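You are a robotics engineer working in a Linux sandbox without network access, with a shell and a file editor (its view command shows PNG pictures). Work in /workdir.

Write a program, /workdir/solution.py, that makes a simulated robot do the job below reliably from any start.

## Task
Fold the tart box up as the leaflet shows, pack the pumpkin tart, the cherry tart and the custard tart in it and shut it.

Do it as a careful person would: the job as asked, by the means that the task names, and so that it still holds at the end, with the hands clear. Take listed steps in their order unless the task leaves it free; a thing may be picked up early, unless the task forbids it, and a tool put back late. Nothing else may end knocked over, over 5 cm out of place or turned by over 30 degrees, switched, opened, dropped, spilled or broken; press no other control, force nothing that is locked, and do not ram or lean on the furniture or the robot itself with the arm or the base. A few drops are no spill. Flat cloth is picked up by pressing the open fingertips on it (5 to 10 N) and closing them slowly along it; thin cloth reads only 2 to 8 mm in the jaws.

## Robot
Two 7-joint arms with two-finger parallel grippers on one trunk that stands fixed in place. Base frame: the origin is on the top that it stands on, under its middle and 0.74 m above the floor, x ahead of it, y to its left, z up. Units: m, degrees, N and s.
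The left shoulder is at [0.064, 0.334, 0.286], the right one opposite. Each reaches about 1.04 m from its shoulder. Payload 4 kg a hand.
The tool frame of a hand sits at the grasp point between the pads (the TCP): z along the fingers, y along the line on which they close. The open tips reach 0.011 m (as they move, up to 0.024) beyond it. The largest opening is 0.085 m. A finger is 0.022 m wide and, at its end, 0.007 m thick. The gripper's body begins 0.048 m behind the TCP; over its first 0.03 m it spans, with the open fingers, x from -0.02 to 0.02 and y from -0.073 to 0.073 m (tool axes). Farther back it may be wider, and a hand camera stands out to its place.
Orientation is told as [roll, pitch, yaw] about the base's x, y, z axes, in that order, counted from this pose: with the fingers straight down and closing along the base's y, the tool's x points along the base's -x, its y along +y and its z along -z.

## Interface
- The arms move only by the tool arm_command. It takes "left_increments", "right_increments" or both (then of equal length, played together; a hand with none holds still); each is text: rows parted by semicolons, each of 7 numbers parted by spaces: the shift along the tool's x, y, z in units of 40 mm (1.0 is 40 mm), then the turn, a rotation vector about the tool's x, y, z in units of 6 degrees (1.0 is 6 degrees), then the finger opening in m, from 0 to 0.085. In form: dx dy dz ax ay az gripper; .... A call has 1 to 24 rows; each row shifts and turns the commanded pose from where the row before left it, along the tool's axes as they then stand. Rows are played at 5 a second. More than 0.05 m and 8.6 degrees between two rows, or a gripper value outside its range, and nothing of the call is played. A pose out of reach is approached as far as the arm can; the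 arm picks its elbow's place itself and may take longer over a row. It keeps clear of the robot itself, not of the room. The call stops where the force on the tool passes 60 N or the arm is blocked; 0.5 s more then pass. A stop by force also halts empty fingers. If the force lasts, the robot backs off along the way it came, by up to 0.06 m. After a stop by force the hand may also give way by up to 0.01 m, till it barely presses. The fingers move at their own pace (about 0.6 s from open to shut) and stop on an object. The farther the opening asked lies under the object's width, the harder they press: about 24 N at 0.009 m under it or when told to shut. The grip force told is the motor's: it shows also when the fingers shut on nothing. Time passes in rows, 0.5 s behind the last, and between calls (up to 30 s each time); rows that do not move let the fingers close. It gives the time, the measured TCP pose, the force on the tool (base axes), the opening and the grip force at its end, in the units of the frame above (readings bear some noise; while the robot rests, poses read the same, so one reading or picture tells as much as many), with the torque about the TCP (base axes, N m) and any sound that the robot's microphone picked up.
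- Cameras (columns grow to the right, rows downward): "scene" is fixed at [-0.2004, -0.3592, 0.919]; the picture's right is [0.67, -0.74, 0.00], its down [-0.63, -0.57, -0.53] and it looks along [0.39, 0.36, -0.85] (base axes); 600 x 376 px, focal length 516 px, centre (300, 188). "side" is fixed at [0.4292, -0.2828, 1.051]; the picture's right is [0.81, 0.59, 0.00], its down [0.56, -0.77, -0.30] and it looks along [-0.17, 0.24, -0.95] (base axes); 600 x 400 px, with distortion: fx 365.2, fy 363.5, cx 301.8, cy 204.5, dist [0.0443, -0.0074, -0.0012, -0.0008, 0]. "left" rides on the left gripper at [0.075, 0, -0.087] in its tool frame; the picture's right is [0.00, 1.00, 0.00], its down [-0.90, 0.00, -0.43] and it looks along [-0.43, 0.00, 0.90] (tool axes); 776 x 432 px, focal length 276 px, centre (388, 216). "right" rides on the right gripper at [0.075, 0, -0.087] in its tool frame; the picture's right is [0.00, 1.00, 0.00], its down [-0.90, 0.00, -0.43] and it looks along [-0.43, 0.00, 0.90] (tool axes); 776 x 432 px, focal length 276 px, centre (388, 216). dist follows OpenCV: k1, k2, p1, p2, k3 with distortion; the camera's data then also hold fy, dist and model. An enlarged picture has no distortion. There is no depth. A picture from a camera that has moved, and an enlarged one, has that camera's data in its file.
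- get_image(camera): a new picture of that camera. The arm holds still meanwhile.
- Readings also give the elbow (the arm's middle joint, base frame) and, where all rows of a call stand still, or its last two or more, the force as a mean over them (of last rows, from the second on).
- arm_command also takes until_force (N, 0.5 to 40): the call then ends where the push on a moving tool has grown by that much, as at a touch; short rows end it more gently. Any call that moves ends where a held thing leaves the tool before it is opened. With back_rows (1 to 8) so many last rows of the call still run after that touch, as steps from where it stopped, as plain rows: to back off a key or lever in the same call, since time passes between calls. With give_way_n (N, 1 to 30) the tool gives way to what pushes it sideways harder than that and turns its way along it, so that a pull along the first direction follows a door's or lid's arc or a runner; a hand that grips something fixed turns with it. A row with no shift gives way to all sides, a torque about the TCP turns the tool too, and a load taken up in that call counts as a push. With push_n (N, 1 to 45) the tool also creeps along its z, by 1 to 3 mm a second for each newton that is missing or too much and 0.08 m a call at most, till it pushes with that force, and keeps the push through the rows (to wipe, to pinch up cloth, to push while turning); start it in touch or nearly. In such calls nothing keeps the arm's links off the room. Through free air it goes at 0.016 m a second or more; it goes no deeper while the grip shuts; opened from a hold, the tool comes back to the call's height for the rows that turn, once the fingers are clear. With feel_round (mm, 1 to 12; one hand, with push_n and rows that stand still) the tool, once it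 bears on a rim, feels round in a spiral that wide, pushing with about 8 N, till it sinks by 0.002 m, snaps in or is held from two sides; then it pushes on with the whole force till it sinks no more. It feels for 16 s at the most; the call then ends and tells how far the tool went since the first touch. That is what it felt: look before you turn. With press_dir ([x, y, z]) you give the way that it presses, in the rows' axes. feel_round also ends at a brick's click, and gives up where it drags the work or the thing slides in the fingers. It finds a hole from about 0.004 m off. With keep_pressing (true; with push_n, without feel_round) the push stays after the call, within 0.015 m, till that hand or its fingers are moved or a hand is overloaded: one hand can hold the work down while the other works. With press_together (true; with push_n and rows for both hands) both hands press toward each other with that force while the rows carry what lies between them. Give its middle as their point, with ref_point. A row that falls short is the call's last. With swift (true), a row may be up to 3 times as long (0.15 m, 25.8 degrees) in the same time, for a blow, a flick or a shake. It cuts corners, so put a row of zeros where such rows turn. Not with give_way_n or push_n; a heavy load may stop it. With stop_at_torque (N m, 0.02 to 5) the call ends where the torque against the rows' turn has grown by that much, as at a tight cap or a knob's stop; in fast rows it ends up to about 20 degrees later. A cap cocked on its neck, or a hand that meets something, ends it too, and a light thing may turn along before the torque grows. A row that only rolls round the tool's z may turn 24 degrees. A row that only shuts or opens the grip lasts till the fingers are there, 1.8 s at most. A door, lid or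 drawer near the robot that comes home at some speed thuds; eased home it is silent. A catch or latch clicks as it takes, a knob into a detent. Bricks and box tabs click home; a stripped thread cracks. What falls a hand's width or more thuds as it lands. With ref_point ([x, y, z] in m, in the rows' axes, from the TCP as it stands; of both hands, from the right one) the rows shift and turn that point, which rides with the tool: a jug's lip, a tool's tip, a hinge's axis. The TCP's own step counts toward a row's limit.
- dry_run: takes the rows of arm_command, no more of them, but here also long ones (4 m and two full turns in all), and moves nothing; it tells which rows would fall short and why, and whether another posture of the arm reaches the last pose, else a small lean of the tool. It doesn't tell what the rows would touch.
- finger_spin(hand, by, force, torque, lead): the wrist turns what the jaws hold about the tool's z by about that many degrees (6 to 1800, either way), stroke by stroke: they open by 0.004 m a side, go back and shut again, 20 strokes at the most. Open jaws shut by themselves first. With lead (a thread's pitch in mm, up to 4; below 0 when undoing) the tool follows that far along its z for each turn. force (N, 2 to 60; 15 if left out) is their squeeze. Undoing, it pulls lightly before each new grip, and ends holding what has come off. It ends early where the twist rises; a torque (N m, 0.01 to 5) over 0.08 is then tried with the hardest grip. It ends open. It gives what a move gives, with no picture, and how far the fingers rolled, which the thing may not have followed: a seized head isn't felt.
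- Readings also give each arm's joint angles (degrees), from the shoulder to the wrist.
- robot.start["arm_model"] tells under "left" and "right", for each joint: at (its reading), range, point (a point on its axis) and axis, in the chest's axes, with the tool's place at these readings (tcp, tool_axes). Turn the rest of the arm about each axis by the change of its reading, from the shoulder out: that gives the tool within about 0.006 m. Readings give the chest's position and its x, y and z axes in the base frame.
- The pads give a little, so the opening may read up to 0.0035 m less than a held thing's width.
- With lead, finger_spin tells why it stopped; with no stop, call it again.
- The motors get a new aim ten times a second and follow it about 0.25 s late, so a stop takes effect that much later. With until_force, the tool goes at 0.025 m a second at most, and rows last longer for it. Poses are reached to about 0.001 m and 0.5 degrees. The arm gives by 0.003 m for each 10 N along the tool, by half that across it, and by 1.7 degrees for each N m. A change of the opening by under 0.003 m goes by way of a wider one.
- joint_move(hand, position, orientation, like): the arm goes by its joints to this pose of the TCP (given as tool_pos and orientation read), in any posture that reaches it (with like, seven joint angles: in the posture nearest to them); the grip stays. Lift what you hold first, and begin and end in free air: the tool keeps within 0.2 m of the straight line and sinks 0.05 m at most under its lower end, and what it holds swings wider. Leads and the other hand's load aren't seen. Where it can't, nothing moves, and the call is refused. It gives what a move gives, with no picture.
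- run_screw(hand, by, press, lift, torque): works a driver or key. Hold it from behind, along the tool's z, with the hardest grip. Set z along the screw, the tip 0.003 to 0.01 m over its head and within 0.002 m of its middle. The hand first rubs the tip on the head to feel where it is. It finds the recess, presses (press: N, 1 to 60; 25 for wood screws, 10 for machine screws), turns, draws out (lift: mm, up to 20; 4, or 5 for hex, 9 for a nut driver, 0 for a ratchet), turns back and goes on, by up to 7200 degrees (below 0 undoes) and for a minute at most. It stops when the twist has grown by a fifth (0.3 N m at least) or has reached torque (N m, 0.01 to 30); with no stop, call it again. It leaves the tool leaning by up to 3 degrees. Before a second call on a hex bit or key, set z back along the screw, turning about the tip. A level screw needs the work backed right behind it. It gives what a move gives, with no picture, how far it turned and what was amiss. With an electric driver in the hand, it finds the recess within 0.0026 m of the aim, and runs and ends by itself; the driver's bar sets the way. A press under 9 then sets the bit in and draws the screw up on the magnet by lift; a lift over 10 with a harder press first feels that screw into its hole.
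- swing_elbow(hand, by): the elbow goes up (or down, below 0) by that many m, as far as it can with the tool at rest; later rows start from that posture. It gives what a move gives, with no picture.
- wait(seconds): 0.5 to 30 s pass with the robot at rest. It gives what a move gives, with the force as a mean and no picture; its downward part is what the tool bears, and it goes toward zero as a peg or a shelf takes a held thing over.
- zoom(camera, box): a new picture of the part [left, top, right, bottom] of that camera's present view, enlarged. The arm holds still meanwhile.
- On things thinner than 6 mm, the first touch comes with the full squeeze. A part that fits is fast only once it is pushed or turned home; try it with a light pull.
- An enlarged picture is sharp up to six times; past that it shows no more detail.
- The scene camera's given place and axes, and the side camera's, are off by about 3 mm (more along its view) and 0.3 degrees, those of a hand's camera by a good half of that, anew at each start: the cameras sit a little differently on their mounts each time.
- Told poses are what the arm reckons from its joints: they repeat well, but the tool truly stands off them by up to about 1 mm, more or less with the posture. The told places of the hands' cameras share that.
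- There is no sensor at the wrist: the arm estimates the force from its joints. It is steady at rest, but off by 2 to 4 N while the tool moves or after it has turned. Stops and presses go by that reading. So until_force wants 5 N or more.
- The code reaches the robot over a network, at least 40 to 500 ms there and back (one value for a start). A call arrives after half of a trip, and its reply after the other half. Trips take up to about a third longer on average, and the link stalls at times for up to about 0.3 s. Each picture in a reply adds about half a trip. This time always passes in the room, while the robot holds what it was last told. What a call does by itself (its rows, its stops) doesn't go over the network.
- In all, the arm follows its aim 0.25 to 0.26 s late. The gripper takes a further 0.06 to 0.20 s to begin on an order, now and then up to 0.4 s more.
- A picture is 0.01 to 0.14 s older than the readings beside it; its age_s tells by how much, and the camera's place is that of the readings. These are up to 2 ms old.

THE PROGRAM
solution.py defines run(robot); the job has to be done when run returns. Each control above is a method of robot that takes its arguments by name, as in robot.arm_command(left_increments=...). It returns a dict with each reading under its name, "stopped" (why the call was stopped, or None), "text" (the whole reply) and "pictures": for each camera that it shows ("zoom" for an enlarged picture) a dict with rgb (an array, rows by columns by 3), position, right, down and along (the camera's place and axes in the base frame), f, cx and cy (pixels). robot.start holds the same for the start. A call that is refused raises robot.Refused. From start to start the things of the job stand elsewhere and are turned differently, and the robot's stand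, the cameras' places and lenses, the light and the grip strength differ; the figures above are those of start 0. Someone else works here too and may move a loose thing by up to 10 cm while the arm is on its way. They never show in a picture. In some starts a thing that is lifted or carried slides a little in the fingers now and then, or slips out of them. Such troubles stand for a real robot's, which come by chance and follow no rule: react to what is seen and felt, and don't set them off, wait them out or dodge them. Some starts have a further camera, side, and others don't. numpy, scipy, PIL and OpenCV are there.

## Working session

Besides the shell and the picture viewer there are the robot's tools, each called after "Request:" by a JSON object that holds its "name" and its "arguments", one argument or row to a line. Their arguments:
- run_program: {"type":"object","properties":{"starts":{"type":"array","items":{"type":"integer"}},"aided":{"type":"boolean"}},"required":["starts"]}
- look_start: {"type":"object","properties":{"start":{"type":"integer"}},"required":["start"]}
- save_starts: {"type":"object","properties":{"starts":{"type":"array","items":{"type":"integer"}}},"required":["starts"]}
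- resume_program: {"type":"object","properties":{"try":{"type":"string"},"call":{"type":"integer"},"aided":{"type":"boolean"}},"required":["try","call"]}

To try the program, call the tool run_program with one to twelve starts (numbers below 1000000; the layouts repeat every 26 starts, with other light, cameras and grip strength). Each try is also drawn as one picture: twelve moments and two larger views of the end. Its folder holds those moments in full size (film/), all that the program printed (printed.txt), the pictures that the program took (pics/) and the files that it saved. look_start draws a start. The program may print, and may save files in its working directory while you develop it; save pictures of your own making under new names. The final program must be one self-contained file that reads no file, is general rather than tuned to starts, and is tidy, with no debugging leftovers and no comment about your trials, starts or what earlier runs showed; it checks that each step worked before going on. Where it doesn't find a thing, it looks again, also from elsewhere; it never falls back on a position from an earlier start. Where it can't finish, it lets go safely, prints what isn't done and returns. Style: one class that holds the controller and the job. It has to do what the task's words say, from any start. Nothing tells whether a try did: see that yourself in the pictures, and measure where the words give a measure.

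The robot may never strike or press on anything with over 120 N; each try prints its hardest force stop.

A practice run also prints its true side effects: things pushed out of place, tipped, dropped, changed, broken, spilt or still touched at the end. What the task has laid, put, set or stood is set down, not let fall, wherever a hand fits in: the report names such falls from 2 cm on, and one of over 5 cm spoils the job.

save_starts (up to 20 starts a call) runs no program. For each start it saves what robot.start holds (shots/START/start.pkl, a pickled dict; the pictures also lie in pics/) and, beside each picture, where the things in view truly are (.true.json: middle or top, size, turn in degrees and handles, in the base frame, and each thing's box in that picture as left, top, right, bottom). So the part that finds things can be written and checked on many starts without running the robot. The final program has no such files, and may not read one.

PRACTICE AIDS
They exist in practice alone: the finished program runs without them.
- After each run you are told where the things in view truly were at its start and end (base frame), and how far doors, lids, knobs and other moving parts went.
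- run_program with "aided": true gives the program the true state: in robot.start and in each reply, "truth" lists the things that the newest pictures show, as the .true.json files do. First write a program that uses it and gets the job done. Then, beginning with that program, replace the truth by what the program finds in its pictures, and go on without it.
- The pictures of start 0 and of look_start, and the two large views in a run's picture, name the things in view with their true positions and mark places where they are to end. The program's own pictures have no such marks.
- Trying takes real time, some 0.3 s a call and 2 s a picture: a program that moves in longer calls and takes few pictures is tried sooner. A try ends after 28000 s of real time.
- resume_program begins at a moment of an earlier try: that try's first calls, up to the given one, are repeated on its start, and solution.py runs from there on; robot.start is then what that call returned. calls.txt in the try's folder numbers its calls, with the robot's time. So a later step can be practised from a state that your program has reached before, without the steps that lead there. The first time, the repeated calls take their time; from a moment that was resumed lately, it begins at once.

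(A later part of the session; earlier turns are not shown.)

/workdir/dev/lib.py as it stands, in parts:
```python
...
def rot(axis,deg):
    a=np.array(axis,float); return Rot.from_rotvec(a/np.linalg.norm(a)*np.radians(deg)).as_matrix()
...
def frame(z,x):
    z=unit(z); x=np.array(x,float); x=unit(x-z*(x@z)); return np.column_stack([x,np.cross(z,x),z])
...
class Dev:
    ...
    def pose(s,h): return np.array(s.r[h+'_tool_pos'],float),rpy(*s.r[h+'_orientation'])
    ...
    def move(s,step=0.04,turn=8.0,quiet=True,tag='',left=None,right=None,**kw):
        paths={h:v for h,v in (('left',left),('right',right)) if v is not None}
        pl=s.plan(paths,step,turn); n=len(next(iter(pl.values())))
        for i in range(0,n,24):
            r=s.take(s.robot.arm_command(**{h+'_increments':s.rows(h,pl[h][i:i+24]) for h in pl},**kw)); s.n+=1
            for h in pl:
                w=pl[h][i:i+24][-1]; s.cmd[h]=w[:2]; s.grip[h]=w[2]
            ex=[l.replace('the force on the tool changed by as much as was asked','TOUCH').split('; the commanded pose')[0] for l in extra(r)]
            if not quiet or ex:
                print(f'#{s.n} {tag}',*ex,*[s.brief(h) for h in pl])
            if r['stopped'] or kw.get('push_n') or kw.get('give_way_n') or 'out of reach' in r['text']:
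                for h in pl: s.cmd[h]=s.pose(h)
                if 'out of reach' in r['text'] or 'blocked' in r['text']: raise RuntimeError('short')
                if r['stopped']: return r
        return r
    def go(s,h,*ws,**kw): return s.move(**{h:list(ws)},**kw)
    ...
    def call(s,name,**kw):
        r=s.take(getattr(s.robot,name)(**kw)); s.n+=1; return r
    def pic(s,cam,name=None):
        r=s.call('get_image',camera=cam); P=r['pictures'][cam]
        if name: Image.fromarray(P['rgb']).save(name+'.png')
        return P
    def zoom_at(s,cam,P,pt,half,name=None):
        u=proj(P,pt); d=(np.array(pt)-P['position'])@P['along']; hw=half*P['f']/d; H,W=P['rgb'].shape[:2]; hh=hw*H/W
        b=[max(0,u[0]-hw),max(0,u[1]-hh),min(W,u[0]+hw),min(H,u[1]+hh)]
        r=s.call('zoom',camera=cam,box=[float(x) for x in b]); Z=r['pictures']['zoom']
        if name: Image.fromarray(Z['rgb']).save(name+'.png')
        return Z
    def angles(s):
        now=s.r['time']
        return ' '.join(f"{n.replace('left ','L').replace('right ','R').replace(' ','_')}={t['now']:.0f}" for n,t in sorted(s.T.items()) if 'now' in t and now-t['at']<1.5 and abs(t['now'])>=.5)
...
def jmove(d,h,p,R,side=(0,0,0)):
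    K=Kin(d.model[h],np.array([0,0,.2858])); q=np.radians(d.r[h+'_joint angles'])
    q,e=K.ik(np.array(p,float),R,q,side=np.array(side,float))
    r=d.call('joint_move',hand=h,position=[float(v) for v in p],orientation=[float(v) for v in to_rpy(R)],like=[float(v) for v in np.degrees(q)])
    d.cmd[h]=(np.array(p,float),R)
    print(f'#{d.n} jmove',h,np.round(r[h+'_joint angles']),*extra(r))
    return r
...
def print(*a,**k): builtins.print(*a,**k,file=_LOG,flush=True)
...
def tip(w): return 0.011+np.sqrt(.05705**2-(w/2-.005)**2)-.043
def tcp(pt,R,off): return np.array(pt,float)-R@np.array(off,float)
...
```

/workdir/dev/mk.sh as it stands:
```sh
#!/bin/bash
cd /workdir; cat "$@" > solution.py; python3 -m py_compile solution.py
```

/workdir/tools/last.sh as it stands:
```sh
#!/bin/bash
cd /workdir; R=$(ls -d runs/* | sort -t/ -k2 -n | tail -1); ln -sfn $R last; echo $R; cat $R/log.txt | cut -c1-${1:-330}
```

```bash
cd /workdir
cat > dev/ops.py <<'E'
Z=np.array([0,0,1.]); OT=np.array([0,0,tip(0)])
class Ops(Dev):
    def look(s):
        s.pic('scene'); s.upd()
    def upd(s):
        T=s.T; b=T['tart box']; s.c=np.array([*b['centre'][:2],0.]); a=np.radians(b['yaw'])
        num=0;den=0
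        for n,l in (('left side',(-84,0)),('right side',(84,0)),('front wall',(0,-76.5)),('back wall',(0,76.5))):
            if n in T and T[n]['at']==b['at']:
                v=np.array(T[n]['pivot'][:2])-s.c[:2]; e=np.arctan2(v[1],v[0])-np.arctan2(l[1],l[0])-a; num+=(e+np.pi)%(2*np.pi)-np.pi; den+=1
        a+=num/(den+1); s.B=rot(Z,np.degrees(a)); s.X=s.B[:,0]; s.Y=s.B[:,1]
    def W(s,x,y,z): return s.c+s.B@np.array([x,y,z],float)/1000
    def L(s,p): return s.B.T@(p-s.c)*1000
    def Rv(s,deg,lean=(0,0)):
        # vertical tool, camera towards box-frame azimuth deg
        a=np.radians(deg); return frame(-Z-s.B@np.array([*lean,0.]),s.B@[np.cos(a),np.sin(a),0])
    def up(s,h,z=.16):
        p,R=s.cmd[h]
        if p[2]<z: s.go(h,(np.array([p[0],p[1],z]),R))
    def hover(s,h,pt,R,z=.15,side=(0,0,0)):
        s.up(h); jmove(s,h,tcp([pt[0],pt[1],z],R,OT),R,side)
    def park(s,h):
        s.up(h); sg=1 if h=='left' else -1; jmove(s,h,[.38,.27*sg,.3],frame(-Z,[1,0,0]))
    def hold(s,h,x,y,R,force=45,z=3):
        s.hover(h,s.W(x,y,0),R)
        s.go(h,(tcp(s.W(x,y,z+8),R,OT),R,0),(None,None))
        s.go(h,(tcp(s.W(x,y,z-8),R,OT),R,0),until_force=8)
        s.go(h,(None,None),(None,None),(None,None),push_n=force,keep_pressing=True)
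    def log(s,h,tag):
        p,Q=s.pose(h); e=s.L(p+Q@OT); F=s.B.T@s.r[h+'_force']; b=s.T['tart box']
        print(f'#{s.n}',tag,'tip %.1f %.1f %.1f F %.1f %.1f %.1f'%(*e,*F),s.angles(),b['centre'],b['yaw'],b['tilt'])
    def fold(s,h,R,o,n,r,peak,wait,pre=13,rr=None):
        # flat flap: hinge point o (box mm), outward dir n, width r
        o=np.array([*o,0.]); n=np.array([*n,0.]); nw=s.B@n
        face=-nw*(.011 if abs(R[:,0]@nw)>.7 else .006)
        def at(u,z): return (tcp(s.W(*(o+n*u+Z*z)),R,OT)-face,R,0)
        s.hover(h,s.W(*(o+n*(r+18))),R)
        s.go(h,at(r+7,8),(None,None)); s.go(h,at(r+7,-6),until_force=6)
        z0=s.L(s.cmd[h][0]+R@OT)[2]+.1
        s.go(h,at(r,z0),at(r-pre,z0),step=.006); s.log(h,'pre')
        arc=lambda a:at(r*np.cos(np.radians(a))-pre*np.cos(np.radians(a*1.5)),z0+r*np.sin(np.radians(a)))
        s.go(h,*[arc(a) for a in (5,10,15,20,25,30,35,40)],step=.005); s.log(h,'40')
        s.go(h,arc(45),at(r*.75,r*.8),at(r+6,r*.8),step=.01); s.log(h,'off')
        return at
    def side(s,h,sx,y,R,wait=15):
        at=s.fold(h,R,(84*sx,y),(sx,0),41.2,0,0)
        s.go(h,at(47,2),at(38,2),at(30,8),at(20,16),at(8,22),at(-5,23),at(-15,21),at(-23,19),step=.006); s.log(h,'over')
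        s.call('wait',seconds=wait); s.log(h,'held')
        s.go(h,at(-15,25),at(20,25),step=.015); s.log(h,'rel')
    def ear(s,h,sx,sy,R,peak=150,wait=12,rho=28,z=14):
        def at(a,gap=0):
            a=np.radians(a); t=np.array([-sx*np.sin(a),sy*np.cos(a),0]); n=np.array([sx*np.cos(a),sy*np.sin(a),0]); nw=s.B@n
            hh=11*abs(nw@R[:,0])+13*abs(nw@R[:,1])
            return (tcp(s.W(*(np.array([sx*86,sy*73.3,z])+rho*t+(hh+1.5+gap)*n)),R,OT),R,0)
        s.hover(h,at(0,14)[0],R)
        s.go(h,at(0,14))
        s.go(h,*[at(a) for a in np.arange(0,peak+1,10)],step=.012); s.log(h,'ear peak')
        s.call('wait',seconds=wait)
        s.go(h,*[at(a) for a in np.arange(peak,70,-15)]); s.up(h); s.log(h,'ear rel')
    def drag(s,h,c1,yaw1,at=(0,0),az=0,force=20):
        R=s.Rv(az); o=[0,0,tip(.085)]
        s.hover(h,s.W(*at,0),R)
        s.go(h,(tcp(s.W(*at,11),R,o),R,.085),(None,None)); s.go(h,(tcp(s.W(*at,-6),R,o),R,.085),until_force=8)
        s.go(h,(None,None),(None,None),push_n=force)
        B1=rot(Z,yaw1); p,R=s.cmd[h]; D=B1@s.B.T
        s.go(h,(np.array([*c1,0])+D@(p-s.c),D@R),push_n=force,step=.01,turn=4,quiet=False)
        s.up(h); s.look(); s.log(h,'dragged')
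E
cat > dev/e8.py <<'E'
def run(robot):
    d=Ops(robot); d.look()
    d.park('left'); d.drag('right',(.295,.045),90,(0,0),180)
    d.hold('left',45,-20,d.Rv(0)); d.look()
    d.side('right',-1,-20,d.Rv(180))
    d.up('right'); d.park('left')
    d.hold('right',-45,-20,d.Rv(180)); d.look()
    d.side('left',1,-20,d.Rv(-0))
    d.up('right'); d.park('left'); d.hold('right',-50,50,d.Rv(180),20); d.look()
    d.ear('left',1,-1,d.Rv(-30))
    d.park('right'); d.hold('left',50,50,d.Rv(0),20); d.look()
    d.ear('right',-1,-1,d.Rv(-150))
    d.park('right'); d.hold('left',50,-30,d.Rv(-20),20); d.look()
    d.ear('right',-1,1,d.Rv(180))
    d.park('left'); d.hold('right',-50,-30,d.Rv(-160),20); d.look()
    d.ear('left',1,1,d.Rv(0))
    d.park('left'); d.park('right'); P=d.pic('scene'); d.zoom_at('scene',P,d.W(0,0,0),.25,'a'); d.log('left','end')
E
sed -i "s/            if not quiet or ex:/            if not quiet or [l for l in ex if 'TOUCH' not in l]:/; s/    print(f'#{d.n} jmove',h,np.round(r\[h+'_joint angles'\]),\*extra(r))/    if extra(r): print(f'#{d.n} jmove',h,np.round(r[h+'_joint angles']),*extra(r))/" dev/lib.py
dev/mk.sh dev/lib.py dev/ops.py dev/e8.py
```

```text
(no output)
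```

Request:
{"name": "run_program", "arguments": {
  "starts": [16],
  "aided": true
}}

```text
start 16: the program crashed; ended at 24 s after 10 calls; force stops 0; side effects: none; picture: runs/020_start16/film.png
truly, at the start (base frame, m): tart box middle [0.255, 0.086, 0.002], turned 95.0 degrees; pumpkin tart middle [0.197, -0.267, 0.019], turned -48.0 degrees; tart box inside top [0.253, 0.086, 0.003], turned 95.0 degrees; cherry tart middle [0.261, -0.209, 0.019], turned -48.0 degrees; custard tart middle [0.325, -0.152, 0.019], turned -48.0 degrees; tart box inner wall middle [0.399, 0.097, 0.002], turned to 0.0 degrees (shut 90.0, open 0.0); tart box left front ear middle [0.362, -0.01, 0.002], turned to -0.0 degrees (shut 90.0, open 0.0); tart box wall top middle [0.375, 0.096, 0.002], turned to 0.0 degrees (shut 90.0, open 0.0); tart box front wall middle [0.352, 0.094, 0.002], turned to -0.0 degrees (shut 90.0, open 0.0); tart box left side middle [0.263, -0.018, 0.002], turned to 0.0 degrees (shut 90.0, open 0.0); tart box right front ear middle [0.345, 0.198, 0.002], turned to -0.0 degrees (shut 90.0, open 0.0); tart board middle [0.261, -0.209, 0.005], turned -48.0 degrees
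truly, at the end (base frame, m): tart box middle [0.284, 0.057, 0.002], turned 92.0 degrees; pumpkin tart middle [0.197, -0.267, 0.019], turned -48.0 degrees; tart box inside top [0.282, 0.057, 0.003], turned 92.0 degrees; cherry tart middle [0.261, -0.209, 0.019], turned -48.0 degrees; custard tart middle [0.325, -0.152, 0.019], turned -48.0 degrees; tart box front wall middle [0.381, 0.06, 0.002], turned to 0.6 degrees (shut 90.0, open 0.0); tart box left side middle [0.288, -0.048, 0.002], turned to 0.5 degrees (shut 90.0, open 0.0); tart box back wall middle [0.186, 0.053, 0.002], turned to 0.1 degrees (shut 90.0, open 0.0); tart box wall top middle [0.405, 0.061, 0.002], turned to -0.0 degrees (shut 90.0, open 0.0); tart box right side middle [0.28, 0.161, 0.002], turned to 0.3 degrees (shut 90.0, open 0.0); tart box left front ear middle [0.387, -0.044, 0.002], turned to 0.6 degrees (shut 90.0, open 0.0); tart box inner wall middle [0.428, 0.062, 0.002], turned to -0.0 degrees (shut 90.0, open 0.0); tart box left back ear middle [0.191, -0.051, 0.002], turned to 0.6 degrees (shut 90.0, open 0.0); tart box right front ear middle [0.378, 0.165, 0.002], turned to 0.6 degrees (shut 90.0, open 0.0); tart box right back ear middle [0.183, 0.157, 0.002], turned to 0.5 degrees (shut 90.0, open 0.0); tart box lid middle [0.095, 0.049, 0.002], turned to -0.1 degrees (shut 90.0, open 0.0)
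truly, parts that move: tart box inner wall turns from 90 (shut) to 0 (open) degrees: 0 at the start, 0 to 0 on the way, -0 at the end; tart box left front ear turns from 90 (shut) to 0 (open) degrees: -0 at the start, -0 to 0.6 on the way, 0.6 at the end; tart box wall top turns from 90 (shut) to 0 (open) degrees: 0 at the start, 0 to 0 on the way, -0 at the end; tart box front wall turns from 90 (shut) to 0 (open) degrees: -0 at the start, -0 to 0.6 on the way, 0.6 at the end; tart box left side turns from 90 (shut) to 0 (open) degrees: 0 at the start, 0 to 0.5 on the way, 0.5 at the end; tart box right front ear turns from 90 (shut) to 0 (open) degrees: -0 at the start, -0 to 0.6 on the way, 0.6 at the end; tart box right side turns from 90 (shut) to 0 (open) degrees: 0 at the start, 0 to 0.3 on the way, 0.3 at the end; tart box right back ear turns from 90 (shut) to 0 (open) degrees: 0 at the start, 0 to 0.5 on the way, 0.5 at the end
Traceback (most recent call last):
  File "solution.py", line 198, in run
    d.hold('left',45,-20,d.Rv(0)); d.look()
    ~~~~~~^^^^^^^^^^^^^^^^^^^^^^^
  File "solution.py", line 152, in hold
    s.hover(h,s.W(x,y,0),R)
    ~~~~~~~^^^^^^^^^^^^^^^^
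  File "solution.py", line 148, in hover
    s.up(h); jmove(s,h,tcp([pt[0],pt[1],z],R,OT),R,side)
             ~~~~~^^^^^^^^^^^^^^^^^^^^^^^^^^^^^^^^^^^^^^
  File "solution.py", line 115, in jmove
    r=d.call('joint_move',hand=h,position=[float(v) for v in p],orientation=[float(v) for v in to_rpy(R)],like=[float(v) for v in np.degrees(q)])
  File "solution.py", line 72, in call
    r=s.take(getattr(s.robot,name)(**kw)); s.n+=1; return r
             ~~~~~~~~~~~~~~~~~~~~~^^^^^^
Refused: it found no way there; nothing moved
```

```bash
/workdir/tools/last.sh
```

```text
runs/020_start16
#7  | r z=12.9 err=[-2.   6.3 -1.1] 0.8d F=[-5.8, 4.9, 18.2] w=86.4
#8  stopped in row 3 (right hand): the held thing left the tool | r z=36.7 err=[   0.9   -3.5 -123.3] 0.2d F=[-0.8, 0.3, 1.2] w=85.3
#9 dragged tip -8.7 -9.6 11.9 F 0.3 0.8 1.2 front_wall=1 Lback_ear=1 Lfront_ear=1 Lside=0 Rback_ear=0 Rfront_ear=1 [0.284, 0.057, 0.002] 92.0 0
```

```bash
cd /workdir; ls; ls runs; nproc; free -g
```

```text
__pycache__
dev
last
pics
runs
shots
solution.py
start0
tools
003_start1
004_start8
005_start0
006_start0
007_start0
008_start4
009_start16
010_start16
011_start16
012_start16
013_start16
014_start16
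015_start16
016_start16
017_start16
018_start16
019_start16
020_start16
2
               total        used        free      shared  buff/cache   available
Mem:               3           0           3           0           0           3
Swap:              0           0           0
```

```bash
cd /workdir; cat dev/lib.py; cat dev/ops.py; cat dev/e8.py; cat dev/e6.py; cat tools/last.sh dev/mk.sh
```

```text
import numpy as np, cv2, time
from scipy.spatial.transform import Rotation as Rot, Slerp
from PIL import Image
np.set_printoptions(precision=4, suppress=True, linewidth=200)
R0=np.diag([-1.,1.,-1.])
def rpy(r,p,y): return Rot.from_euler('xyz',[r,p,y],degrees=True).as_matrix()@R0
def to_rpy(R): return Rot.from_matrix(R@R0).as_euler('xyz',degrees=True)
def rot(axis,deg):
    a=np.array(axis,float); return Rot.from_rotvec(a/np.linalg.norm(a)*np.radians(deg)).as_matrix()
def unit(v): v=np.array(v,float); return v/np.linalg.norm(v)
def frame(z,x):
    z=unit(z); x=np.array(x,float); x=unit(x-z*(x@z)); return np.column_stack([x,np.cross(z,x),z])
HANDS=('left','right')
class Dev:
    def __init__(s,robot):
        s.robot=robot; s.r=dict(robot.start); s.T={}; s.n=0; s.model=robot.start.get('arm_model') or ARM_MODEL
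        s.take(robot.start)
        s.cmd={h:s.pose(h) for h in HANDS}
        s.grip={h:min(.085,max(0,s.r[h+'_grip_width'])) for h in HANDS}
        for h in HANDS:
            if s.grip[h]<0.003: s.grip[h]=0
    def take(s,r):
        s.r.update(r)
        if r.get('truth'):
            for t in r['truth']: s.T[t['name'].replace('tart box ','')]=dict(t,at=s.r['time'])
        return r
    def pose(s,h): return np.array(s.r[h+'_tool_pos'],float),rpy(*s.r[h+'_orientation'])
    def sync(s):
        for h in HANDS: s.cmd[h]=s.pose(h)
    def plan(s,paths,step=0.04,turn=8.0):
        # paths: {hand:[(p,R,g),...]} equal lengths
        n=len(next(iter(paths.values()))); out={h:[] for h in paths}
        cur={h:s.cmd[h]+(s.grip[h],) for h in paths}
        for i in range(n):
            k=1; tg={}
            for h in paths:
                w=paths[h][i]; p,R=w[0],w[1]; g=w[2] if len(w)>2 and w[2] is not None else cur[h][2]
                p=cur[h][0] if p is None else np.array(p,float); R=cur[h][1] if R is None else R
                tg[h]=(p,R,g)
                k=max(k,int(np.ceil(np.linalg.norm(p-cur[h][0])/step-1e-6)),int(np.ceil(np.degrees(Rot.from_matrix(cur[h][1].T@R).magnitude())/turn-1e-6)))
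            for h in paths:
                p,R,g=tg[h]; rv=Rot.from_matrix(cur[h][1].T@R).as_rotvec()
                for j in range(1,k+1):
                    out[h].append((cur[h][0]+(p-cur[h][0])*j/k,cur[h][1]@Rot.from_rotvec(rv*j/k).as_matrix(),g))
                cur[h]=tg[h]
        return out
    def rows(s,h,ws):
        p,R=s.cmd[h]; o=[]
        for q,Q,g in ws:
            o.append(' '.join('%.5f'%v for v in [*(R.T@(q-p)/0.04),*(np.degrees(Rot.from_matrix(R.T@Q).as_rotvec())/6),g])); p,R=q,Q
        return ';'.join(o)
    def move(s,step=0.04,turn=8.0,quiet=True,tag='',left=None,right=None,**kw):
        paths={h:v for h,v in (('left',left),('right',right)) if v is not None}
        pl=s.plan(paths,step,turn); n=len(next(iter(pl.values())))
        for i in range(0,n,24):
            r=s.take(s.robot.arm_command(**{h+'_increments':s.rows(h,pl[h][i:i+24]) for h in pl},**kw)); s.n+=1
            for h in pl:
                w=pl[h][i:i+24][-1]; s.cmd[h]=w[:2]; s.grip[h]=w[2]
            ex=[l.replace('the force on the tool changed by as much as was asked','TOUCH').split('; the commanded pose')[0] for l in extra(r)]
            if not quiet or [l for l in ex if 'TOUCH' not in l]:
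                print(f'#{s.n} {tag}',*ex,*[s.brief(h) for h in pl])
            if r['stopped'] or kw.get('push_n') or kw.get('give_way_n') or 'out of reach' in r['text']:
                for h in pl: s.cmd[h]=s.pose(h)
                if 'out of reach' in r['text'] or 'blocked' in r['text']: raise RuntimeError('short')
                if r['stopped']: return r
        return r
    def go(s,h,*ws,**kw): return s.move(**{h:list(ws)},**kw)
    def brief(s,h):
        p,R=s.pose(h); e=(p-s.cmd[h][0])*1000
        return f'| {h[0]} z={p[2]*1000:.1f} err={np.round(e,1)} {np.degrees(Rot.from_matrix(R.T@s.cmd[h][1]).magnitude()):.1f}d F={s.r[h+"_force"]} w={s.r[h+"_grip_width"]*1000:.1f}'
    def call(s,name,**kw):
        r=s.take(getattr(s.robot,name)(**kw)); s.n+=1; return r
    def pic(s,cam,name=None):
        r=s.call('get_image',camera=cam); P=r['pictures'][cam]
        if name: Image.fromarray(P['rgb']).save(name+'.png')
        return P
    def zoom_at(s,cam,P,pt,half,name=None):
        u=proj(P,pt); d=(np.array(pt)-P['position'])@P['along']; hw=half*P['f']/d; H,W=P['rgb'].shape[:2]; hh=hw*H/W
        b=[max(0,u[0]-hw),max(0,u[1]-hh),min(W,u[0]+hw),min(H,u[1]+hh)]
        r=s.call('zoom',camera=cam,box=[float(x) for x in b]); Z=r['pictures']['zoom']
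        if name: Image.fromarray(Z['rgb']).save(name+'.png')
        return Z
    def angles(s):
        now=s.r['time']
        return ' '.join(f"{n.replace('left ','L').replace('right ','R').replace(' ','_')}={t['now']:.0f}" for n,t in sorted(s.T.items()) if 'now' in t and now-t['at']<1.5 and abs(t['now'])>=.5)
    def box(s):
        b=s.T['tart box']; a=b['yaw']
        return np.array([*b['centre'][:2],0.]),rot([0,0,1],a)
def proj(P,X):
    d=np.array(X,float)-P['position']; z=d@P['along']
    return np.stack([P['cx']+P['f']*(d@P['right'])/z,P['cy']+P.get('fy',P['f'])*(d@P['down'])/z],-1)
class Kin:
    def __init__(k,model,chest):
        k.q0=np.radians(model['at']); k.pt=np.array(model['point'])+chest; k.ax=np.array(model['axis']); k.ax/=np.linalg.norm(k.ax,axis=1)[:,None]
        k.tcp=np.array(model['tcp'])+chest; k.Rt=np.array(model['tool_axes']).T; k.lim=np.radians(model['range'])
    def fk(k,q):
        R=np.eye(3); t=np.zeros(3); P=[];A=[]
        for i in range(7):
            P.append(R@k.pt[i]+t); A.append(R@k.ax[i])
            Q=cv2.Rodrigues(k.ax[i]*(q[i]-k.q0[i]))[0]
            t=t+R@(k.pt[i]-Q@k.pt[i]); R=R@Q
        return R@k.tcp+t,R@k.Rt,np.array(P),np.array(A)
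    def ik(k,p,R,q,up=0.5,it=60,side=np.zeros(3)):
        q=np.array(q,float)
        for _ in range(it):
            x,Q,P,A=k.fk(q); e=np.r_[p-x,0.3*Rot.from_matrix(R@Q.T).as_rotvec()]
            J=np.vstack([np.cross(A,x-P).T,0.3*A.T]); Jp=J.T@np.linalg.inv(J@J.T+1e-5*np.eye(6))
            g=np.zeros(7); g[:3]=np.cross(A[:3],P[3]-P[:3])@(np.array([0,0,1.])+side)
            dq=Jp@e+up*4*(g-Jp@J@g); dq*=min(1,.4/max(1e-9,abs(dq).max())); q=q+dq
        q=(q+np.pi)%(2*np.pi)-np.pi
        return q,np.linalg.norm(e)
def jmove(d,h,p,R,side=(0,0,0)):
    K=Kin(d.model[h],np.array([0,0,.2858])); q=np.radians(d.r[h+'_joint angles'])
    q,e=K.ik(np.array(p,float),R,q,side=np.array(side,float))
    r=d.call('joint_move',hand=h,position=[float(v) for v in p],orientation=[float(v) for v in to_rpy(R)],like=[float(v) for v in np.degrees(q)])
    d.cmd[h]=(np.array(p,float),R)
    if extra(r): print(f'#{d.n} jmove',h,np.round(r[h+'_joint angles']),*extra(r))
    return r
def extra(r): return [l for l in r['text'].split('\n') if not l.startswith(('left_','right_','chest','time','left joints','right joints','stops so'))]
import builtins,pickle,os
_LOG=open('log.txt','w')
def print(*a,**k): builtins.print(*a,**k,file=_LOG,flush=True)
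ARM_MODEL={'left': {'at': [41.82, 19.03, -2.4, 88.7, 0.87, 72.15, 135.64], 'range': [[-175.0, 175.0], [-126.0, 126.0], [-175.0, 175.0], [2.0, 145.0], [-175.0, 175.0], [-117.0, 117.0], [-175.0, 175.0]], 'point': [[0.06, 0.33, -0.1283], [0.0636, 0.334, 0.0], [0.119, 0.293, 0.1989], [0.1656, 0.2427, 0.3979], [0.3032, 0.0994, 0.3346], [0.3753, 0.0287, 0.3023], [0.3755, 0.0284, 0.1349]], 'axis': [[0.0, 0.0, -1.0], [0.6668, 0.7453, 0.0], [0.243, -0.2174, 0.9453], [0.6957, 0.7182, -0.0137], [0.6813, -0.6658, -0.3042], [0.6991, 0.715, 0.0008], [0.0023, -0.0011, -1.0]], 'slides': [False, False, False, False, False, False, False], 'tcp': [0.3759, 0.0282, -0.0072], 'tool_axes': [[-1.0, -0.0001, -0.0023], [-0.0001, 1.0, -0.0011], [0.0023, -0.0011, -1.0]]}, 'right': {'at': [-34.44, 22.48, -50.6, 101.87, 19.11, 64.68, 157.66], 'range': [[-175.0, 175.0], [-126.0, 126.0], [-175.0, 175.0], [2.0, 145.0], [-175.0, 175.0], [-117.0, 117.0], [-175.0, 175.0]], 'point': [[0.06, -0.33, -0.1283], [0.057, -0.3344, 0.0], [0.1197, -0.3852, 0.1944], [0.1846, -0.4248, 0.3907], [0.3574, -0.3473, 0.3034], [0.4459, -0.3107, 0.2581], [0.4459, -0.3106, 0.0907]], 'axis': [[0.0, 0.0, 1.0], [0.5656, 0.8247, 0.0], [-0.3154, 0.2163, -0.924], [-0.2298, 0.9273, 0.2955], [-0.8362, -0.3435, 0.4276], [-0.3802, 0.9249, -0.0004], [-0.0002, 0.0004, 1.0]], 'slides': [False, False, False, False, False, False, False], 'tcp': [0.4459, -0.3107, -0.0514], 'tool_axes': [[-1.0, -0.0001, -0.0002], [-0.0001, 1.0, -0.0004], [0.0002, -0.0004, -1.0]]}}
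def tip(w): return 0.011+np.sqrt(.05705**2-(w/2-.005)**2)-.043
def tcp(pt,R,off): return np.array(pt,float)-R@np.array(off,float)
def state(d,tag=''):
    b=d.T['tart box']; print('   ',tag,'box',b['centre'],b['yaw'],'tilt',b['tilt'],d.angles())
Z=np.array([0,0,1.]); OT=np.array([0,0,tip(0)])
class Ops(Dev):
    def look(s):
        s.pic('scene'); s.upd()
    def upd(s):
        T=s.T; b=T['tart box']; s.c=np.array([*b['centre'][:2],0.]); a=np.radians(b['yaw'])
        num=0;den=0
        for n,l in (('left side',(-84,0)),('right side',(84,0)),('front wall',(0,-76.5)),('back wall',(0,76.5))):
            if n in T and T[n]['at']==b['at']:
                v=np.array(T[n]['pivot'][:2])-s.c[:2]; e=np.arctan2(v[1],v[0])-np.arctan2(l[1],l[0])-a; num+=(e+np.pi)%(2*np.pi)-np.pi; den+=1
        a+=num/(den+1); s.B=rot(Z,np.degrees(a)); s.X=s.B[:,0]; s.Y=s.B[:,1]
    def W(s,x,y,z): return s.c+s.B@np.array([x,y,z],float)/1000
    def L(s,p): return s.B.T@(p-s.c)*1000
    def Rv(s,deg,lean=(0,0)):
        # vertical tool, camera towards box-frame azimuth deg
        a=np.radians(deg); return frame(-Z-s.B@np.array([*lean,0.]),s.B@[np.cos(a),np.sin(a),0])
    def up(s,h,z=.16):
        p,R=s.cmd[h]
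        if p[2]<z: s.go(h,(np.array([p[0],p[1],z]),R))
    def hover(s,h,pt,R,z=.15,side=(0,0,0)):
        s.up(h); jmove(s,h,tcp([pt[0],pt[1],z],R,OT),R,side)
    def park(s,h):
        s.up(h); sg=1 if h=='left' else -1; jmove(s,h,[.38,.27*sg,.3],frame(-Z,[1,0,0]))
    def hold(s,h,x,y,R,force=45,z=3):
        s.hover(h,s.W(x,y,0),R)
        s.go(h,(tcp(s.W(x,y,z+8),R,OT),R,0),(None,None))
        s.go(h,(tcp(s.W(x,y,z-8),R,OT),R,0),until_force=8)
        s.go(h,(None,None),(None,None),(None,None),push_n=force,keep_pressing=True)
    def log(s,h,tag):
        p,Q=s.pose(h); e=s.L(p+Q@OT); F=s.B.T@s.r[h+'_force']; b=s.T['tart box']
        print(f'#{s.n}',tag,'tip %.1f %.1f %.1f F %.1f %.1f %.1f'%(*e,*F),s.angles(),b['centre'],b['yaw'],b['tilt'])
    def fold(s,h,R,o,n,r,peak,wait,pre=13,rr=None):
        # flat flap: hinge point o (box mm), outward dir n, width r
        o=np.array([*o,0.]); n=np.array([*n,0.]); nw=s.B@n
        face=-nw*(.011 if abs(R[:,0]@nw)>.7 else .006)
        def at(u,z): return (tcp(s.W(*(o+n*u+Z*z)),R,OT)-face,R,0)
        s.hover(h,s.W(*(o+n*(r+18))),R)
        s.go(h,at(r+7,8),(None,None)); s.go(h,at(r+7,-6),until_force=6)
        z0=s.L(s.cmd[h][0]+R@OT)[2]+.1
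        s.go(h,at(r,z0),at(r-pre,z0),step=.006); s.log(h,'pre')
        arc=lambda a:at(r*np.cos(np.radians(a))-pre*np.cos(np.radians(a*1.5)),z0+r*np.sin(np.radians(a)))
        s.go(h,*[arc(a) for a in (5,10,15,20,25,30,35,40)],step=.005); s.log(h,'40')
        s.go(h,arc(45),at(r*.75,r*.8),at(r+6,r*.8),step=.01); s.log(h,'off')
        return at
    def side(s,h,sx,y,R,wait=15):
        at=s.fold(h,R,(84*sx,y),(sx,0),41.2,0,0)
        s.go(h,at(47,2),at(38,2),at(30,8),at(20,16),at(8,22),at(-5,23),at(-15,21),at(-23,19),step=.006); s.log(h,'over')
        s.call('wait',seconds=wait); s.log(h,'held')
        s.go(h,at(-15,25),at(20,25),step=.015); s.log(h,'rel')
    def ear(s,h,sx,sy,R,peak=150,wait=12,rho=28,z=14):
        def at(a,gap=0):
            a=np.radians(a); t=np.array([-sx*np.sin(a),sy*np.cos(a),0]); n=np.array([sx*np.cos(a),sy*np.sin(a),0]); nw=s.B@n
            hh=11*abs(nw@R[:,0])+13*abs(nw@R[:,1])
            return (tcp(s.W(*(np.array([sx*86,sy*73.3,z])+rho*t+(hh+1.5+gap)*n)),R,OT),R,0)
        s.hover(h,at(0,14)[0],R)
        s.go(h,at(0,14))
        s.go(h,*[at(a) for a in np.arange(0,peak+1,10)],step=.012); s.log(h,'ear peak')
        s.call('wait',seconds=wait)
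        s.go(h,*[at(a) for a in np.arange(peak,70,-15)]); s.up(h); s.log(h,'ear rel')
    def drag(s,h,c1,yaw1,at=(0,0),az=0,force=20):
        R=s.Rv(az); o=[0,0,tip(.085)]
        s.hover(h,s.W(*at,0),R)
        s.go(h,(tcp(s.W(*at,11),R,o),R,.085),(None,None)); s.go(h,(tcp(s.W(*at,-6),R,o),R,.085),until_force=8)
        s.go(h,(None,None),(None,None),push_n=force)
        B1=rot(Z,yaw1); p,R=s.cmd[h]; D=B1@s.B.T
        s.go(h,(np.array([*c1,0])+D@(p-s.c),D@R),push_n=force,step=.01,turn=4,quiet=False)
        s.up(h); s.look(); s.log(h,'dragged')
def run(robot):
    d=Ops(robot); d.look()
    d.park('left'); d.drag('right',(.295,.045),90,(0,0),180)
    d.hold('left',45,-20,d.Rv(0)); d.look()
    d.side('right',-1,-20,d.Rv(180))
    d.up('right'); d.park('left')
    d.hold('right',-45,-20,d.Rv(180)); d.look()
    d.side('left',1,-20,d.Rv(-0))
    d.up('right'); d.park('left'); d.hold('right',-50,50,d.Rv(180),20); d.look()
    d.ear('left',1,-1,d.Rv(-30))
    d.park('right'); d.hold('left',50,50,d.Rv(0),20); d.look()
    d.ear('right',-1,-1,d.Rv(-150))
    d.park('right'); d.hold('left',50,-30,d.Rv(-20),20); d.look()
    d.ear('right',-1,1,d.Rv(180))
    d.park('left'); d.hold('right',-50,-30,d.Rv(-160),20); d.look()
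    d.ear('left',1,1,d.Rv(0))
    d.park('left'); d.park('right'); P=d.pic('scene'); d.zoom_at('scene',P,d.W(0,0,0),.25,'a'); d.log('left','end')
def run(robot):
    d=Dev(robot)
    c,B=d.box(); W=lambda x,y,z:c+B@np.array([x,y,z])/1000
    X=B[:,0]; Y=B[:,1]; Z=np.array([0,0,1.])
    RL=frame(-Z,X); oL=[0,0,tip(0)]
    jmove(d,'left',tcp(W(45,0,150),RL,oL),RL)
    RR=frame(-Z,-X); oR=[-.011,0,tip(0)]
    jmove(d,'right',tcp(W(-135,0,150),RR,oL),RR)
    d.move(left=[(tcp(W(45,0,15),RL,oL),RL,0)],right=[(tcp(W(-131,0,10),RR,oR),RR,0)])
    d.pic('scene')
    d.go('left',(tcp(W(45,0,-5),RL,oL),RL,0),until_force=10)
    d.go('left',(None,None),(None,None),(None,None),push_n=45,keep_pressing=True,quiet=False)
    d.go('right',(tcp(W(-131,0,-5),RR,oR),RR),until_force=6)
    z0=-.3; r=41.2-13
    def arc(a,r=r): a=np.radians(a); return tcp(W(-84-41.2*np.cos(a)+13*np.cos(a*1.5),0,z0+41*np.sin(a)),RR,oR)
    def log(tag):
        p,Q=d.pose('right'); e=B.T@(p+Q@oR-c)*1000; F=B.T@d.r['right_force']
        print(tag,'tip %.1f %.1f F %.1f %.1f'%(e[0],e[2],F[0],F[2]),d.angles(),d.T['tart box']['centre'],d.T['tart box']['tilt'])
    d.go('right',(arc(0),RR)); log(0)
    for a in (15,22,28,34,40,50):
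        d.go('right',(arc(a),RR),step=.005); log(a)
    def at(x,z): return tcp(W(x,0,z),RR,oR)
    d.go('right',(at(-135,25),RR)); d.pic('scene'); log('released')
    if d.T['left side']['now']<5: return
    a=np.radians(d.T['left side']['now'])
    z0=41*np.sin(a)-6
    d.go('right',(at(-135,z0),RR),(at(-84-41*np.cos(a)+5,z0),RR))
    d.go('right',(at(-95,24),RR),step=.004); log('push')
    for x in (-87,-78,-70,-62):
        d.go('right',(at(-100,24),RR),(at(x,24 if x<-75 else 20),RR),step=.01); log('push')
        d.go('right',(at(-120,24),RR),step=.02);  log('released')
    d.call('wait',seconds=20); d.pic('scene'); log('20 s')
#!/bin/bash
cd /workdir; R=$(ls -d runs/* | sort -t/ -k2 -n | tail -1); ln -sfn $R last; echo $R; cat $R/log.txt | cut -c1-${1:-330}
#!/bin/bash
cd /workdir; cat "$@" > solution.py; python3 -m py_compile solution.py
```

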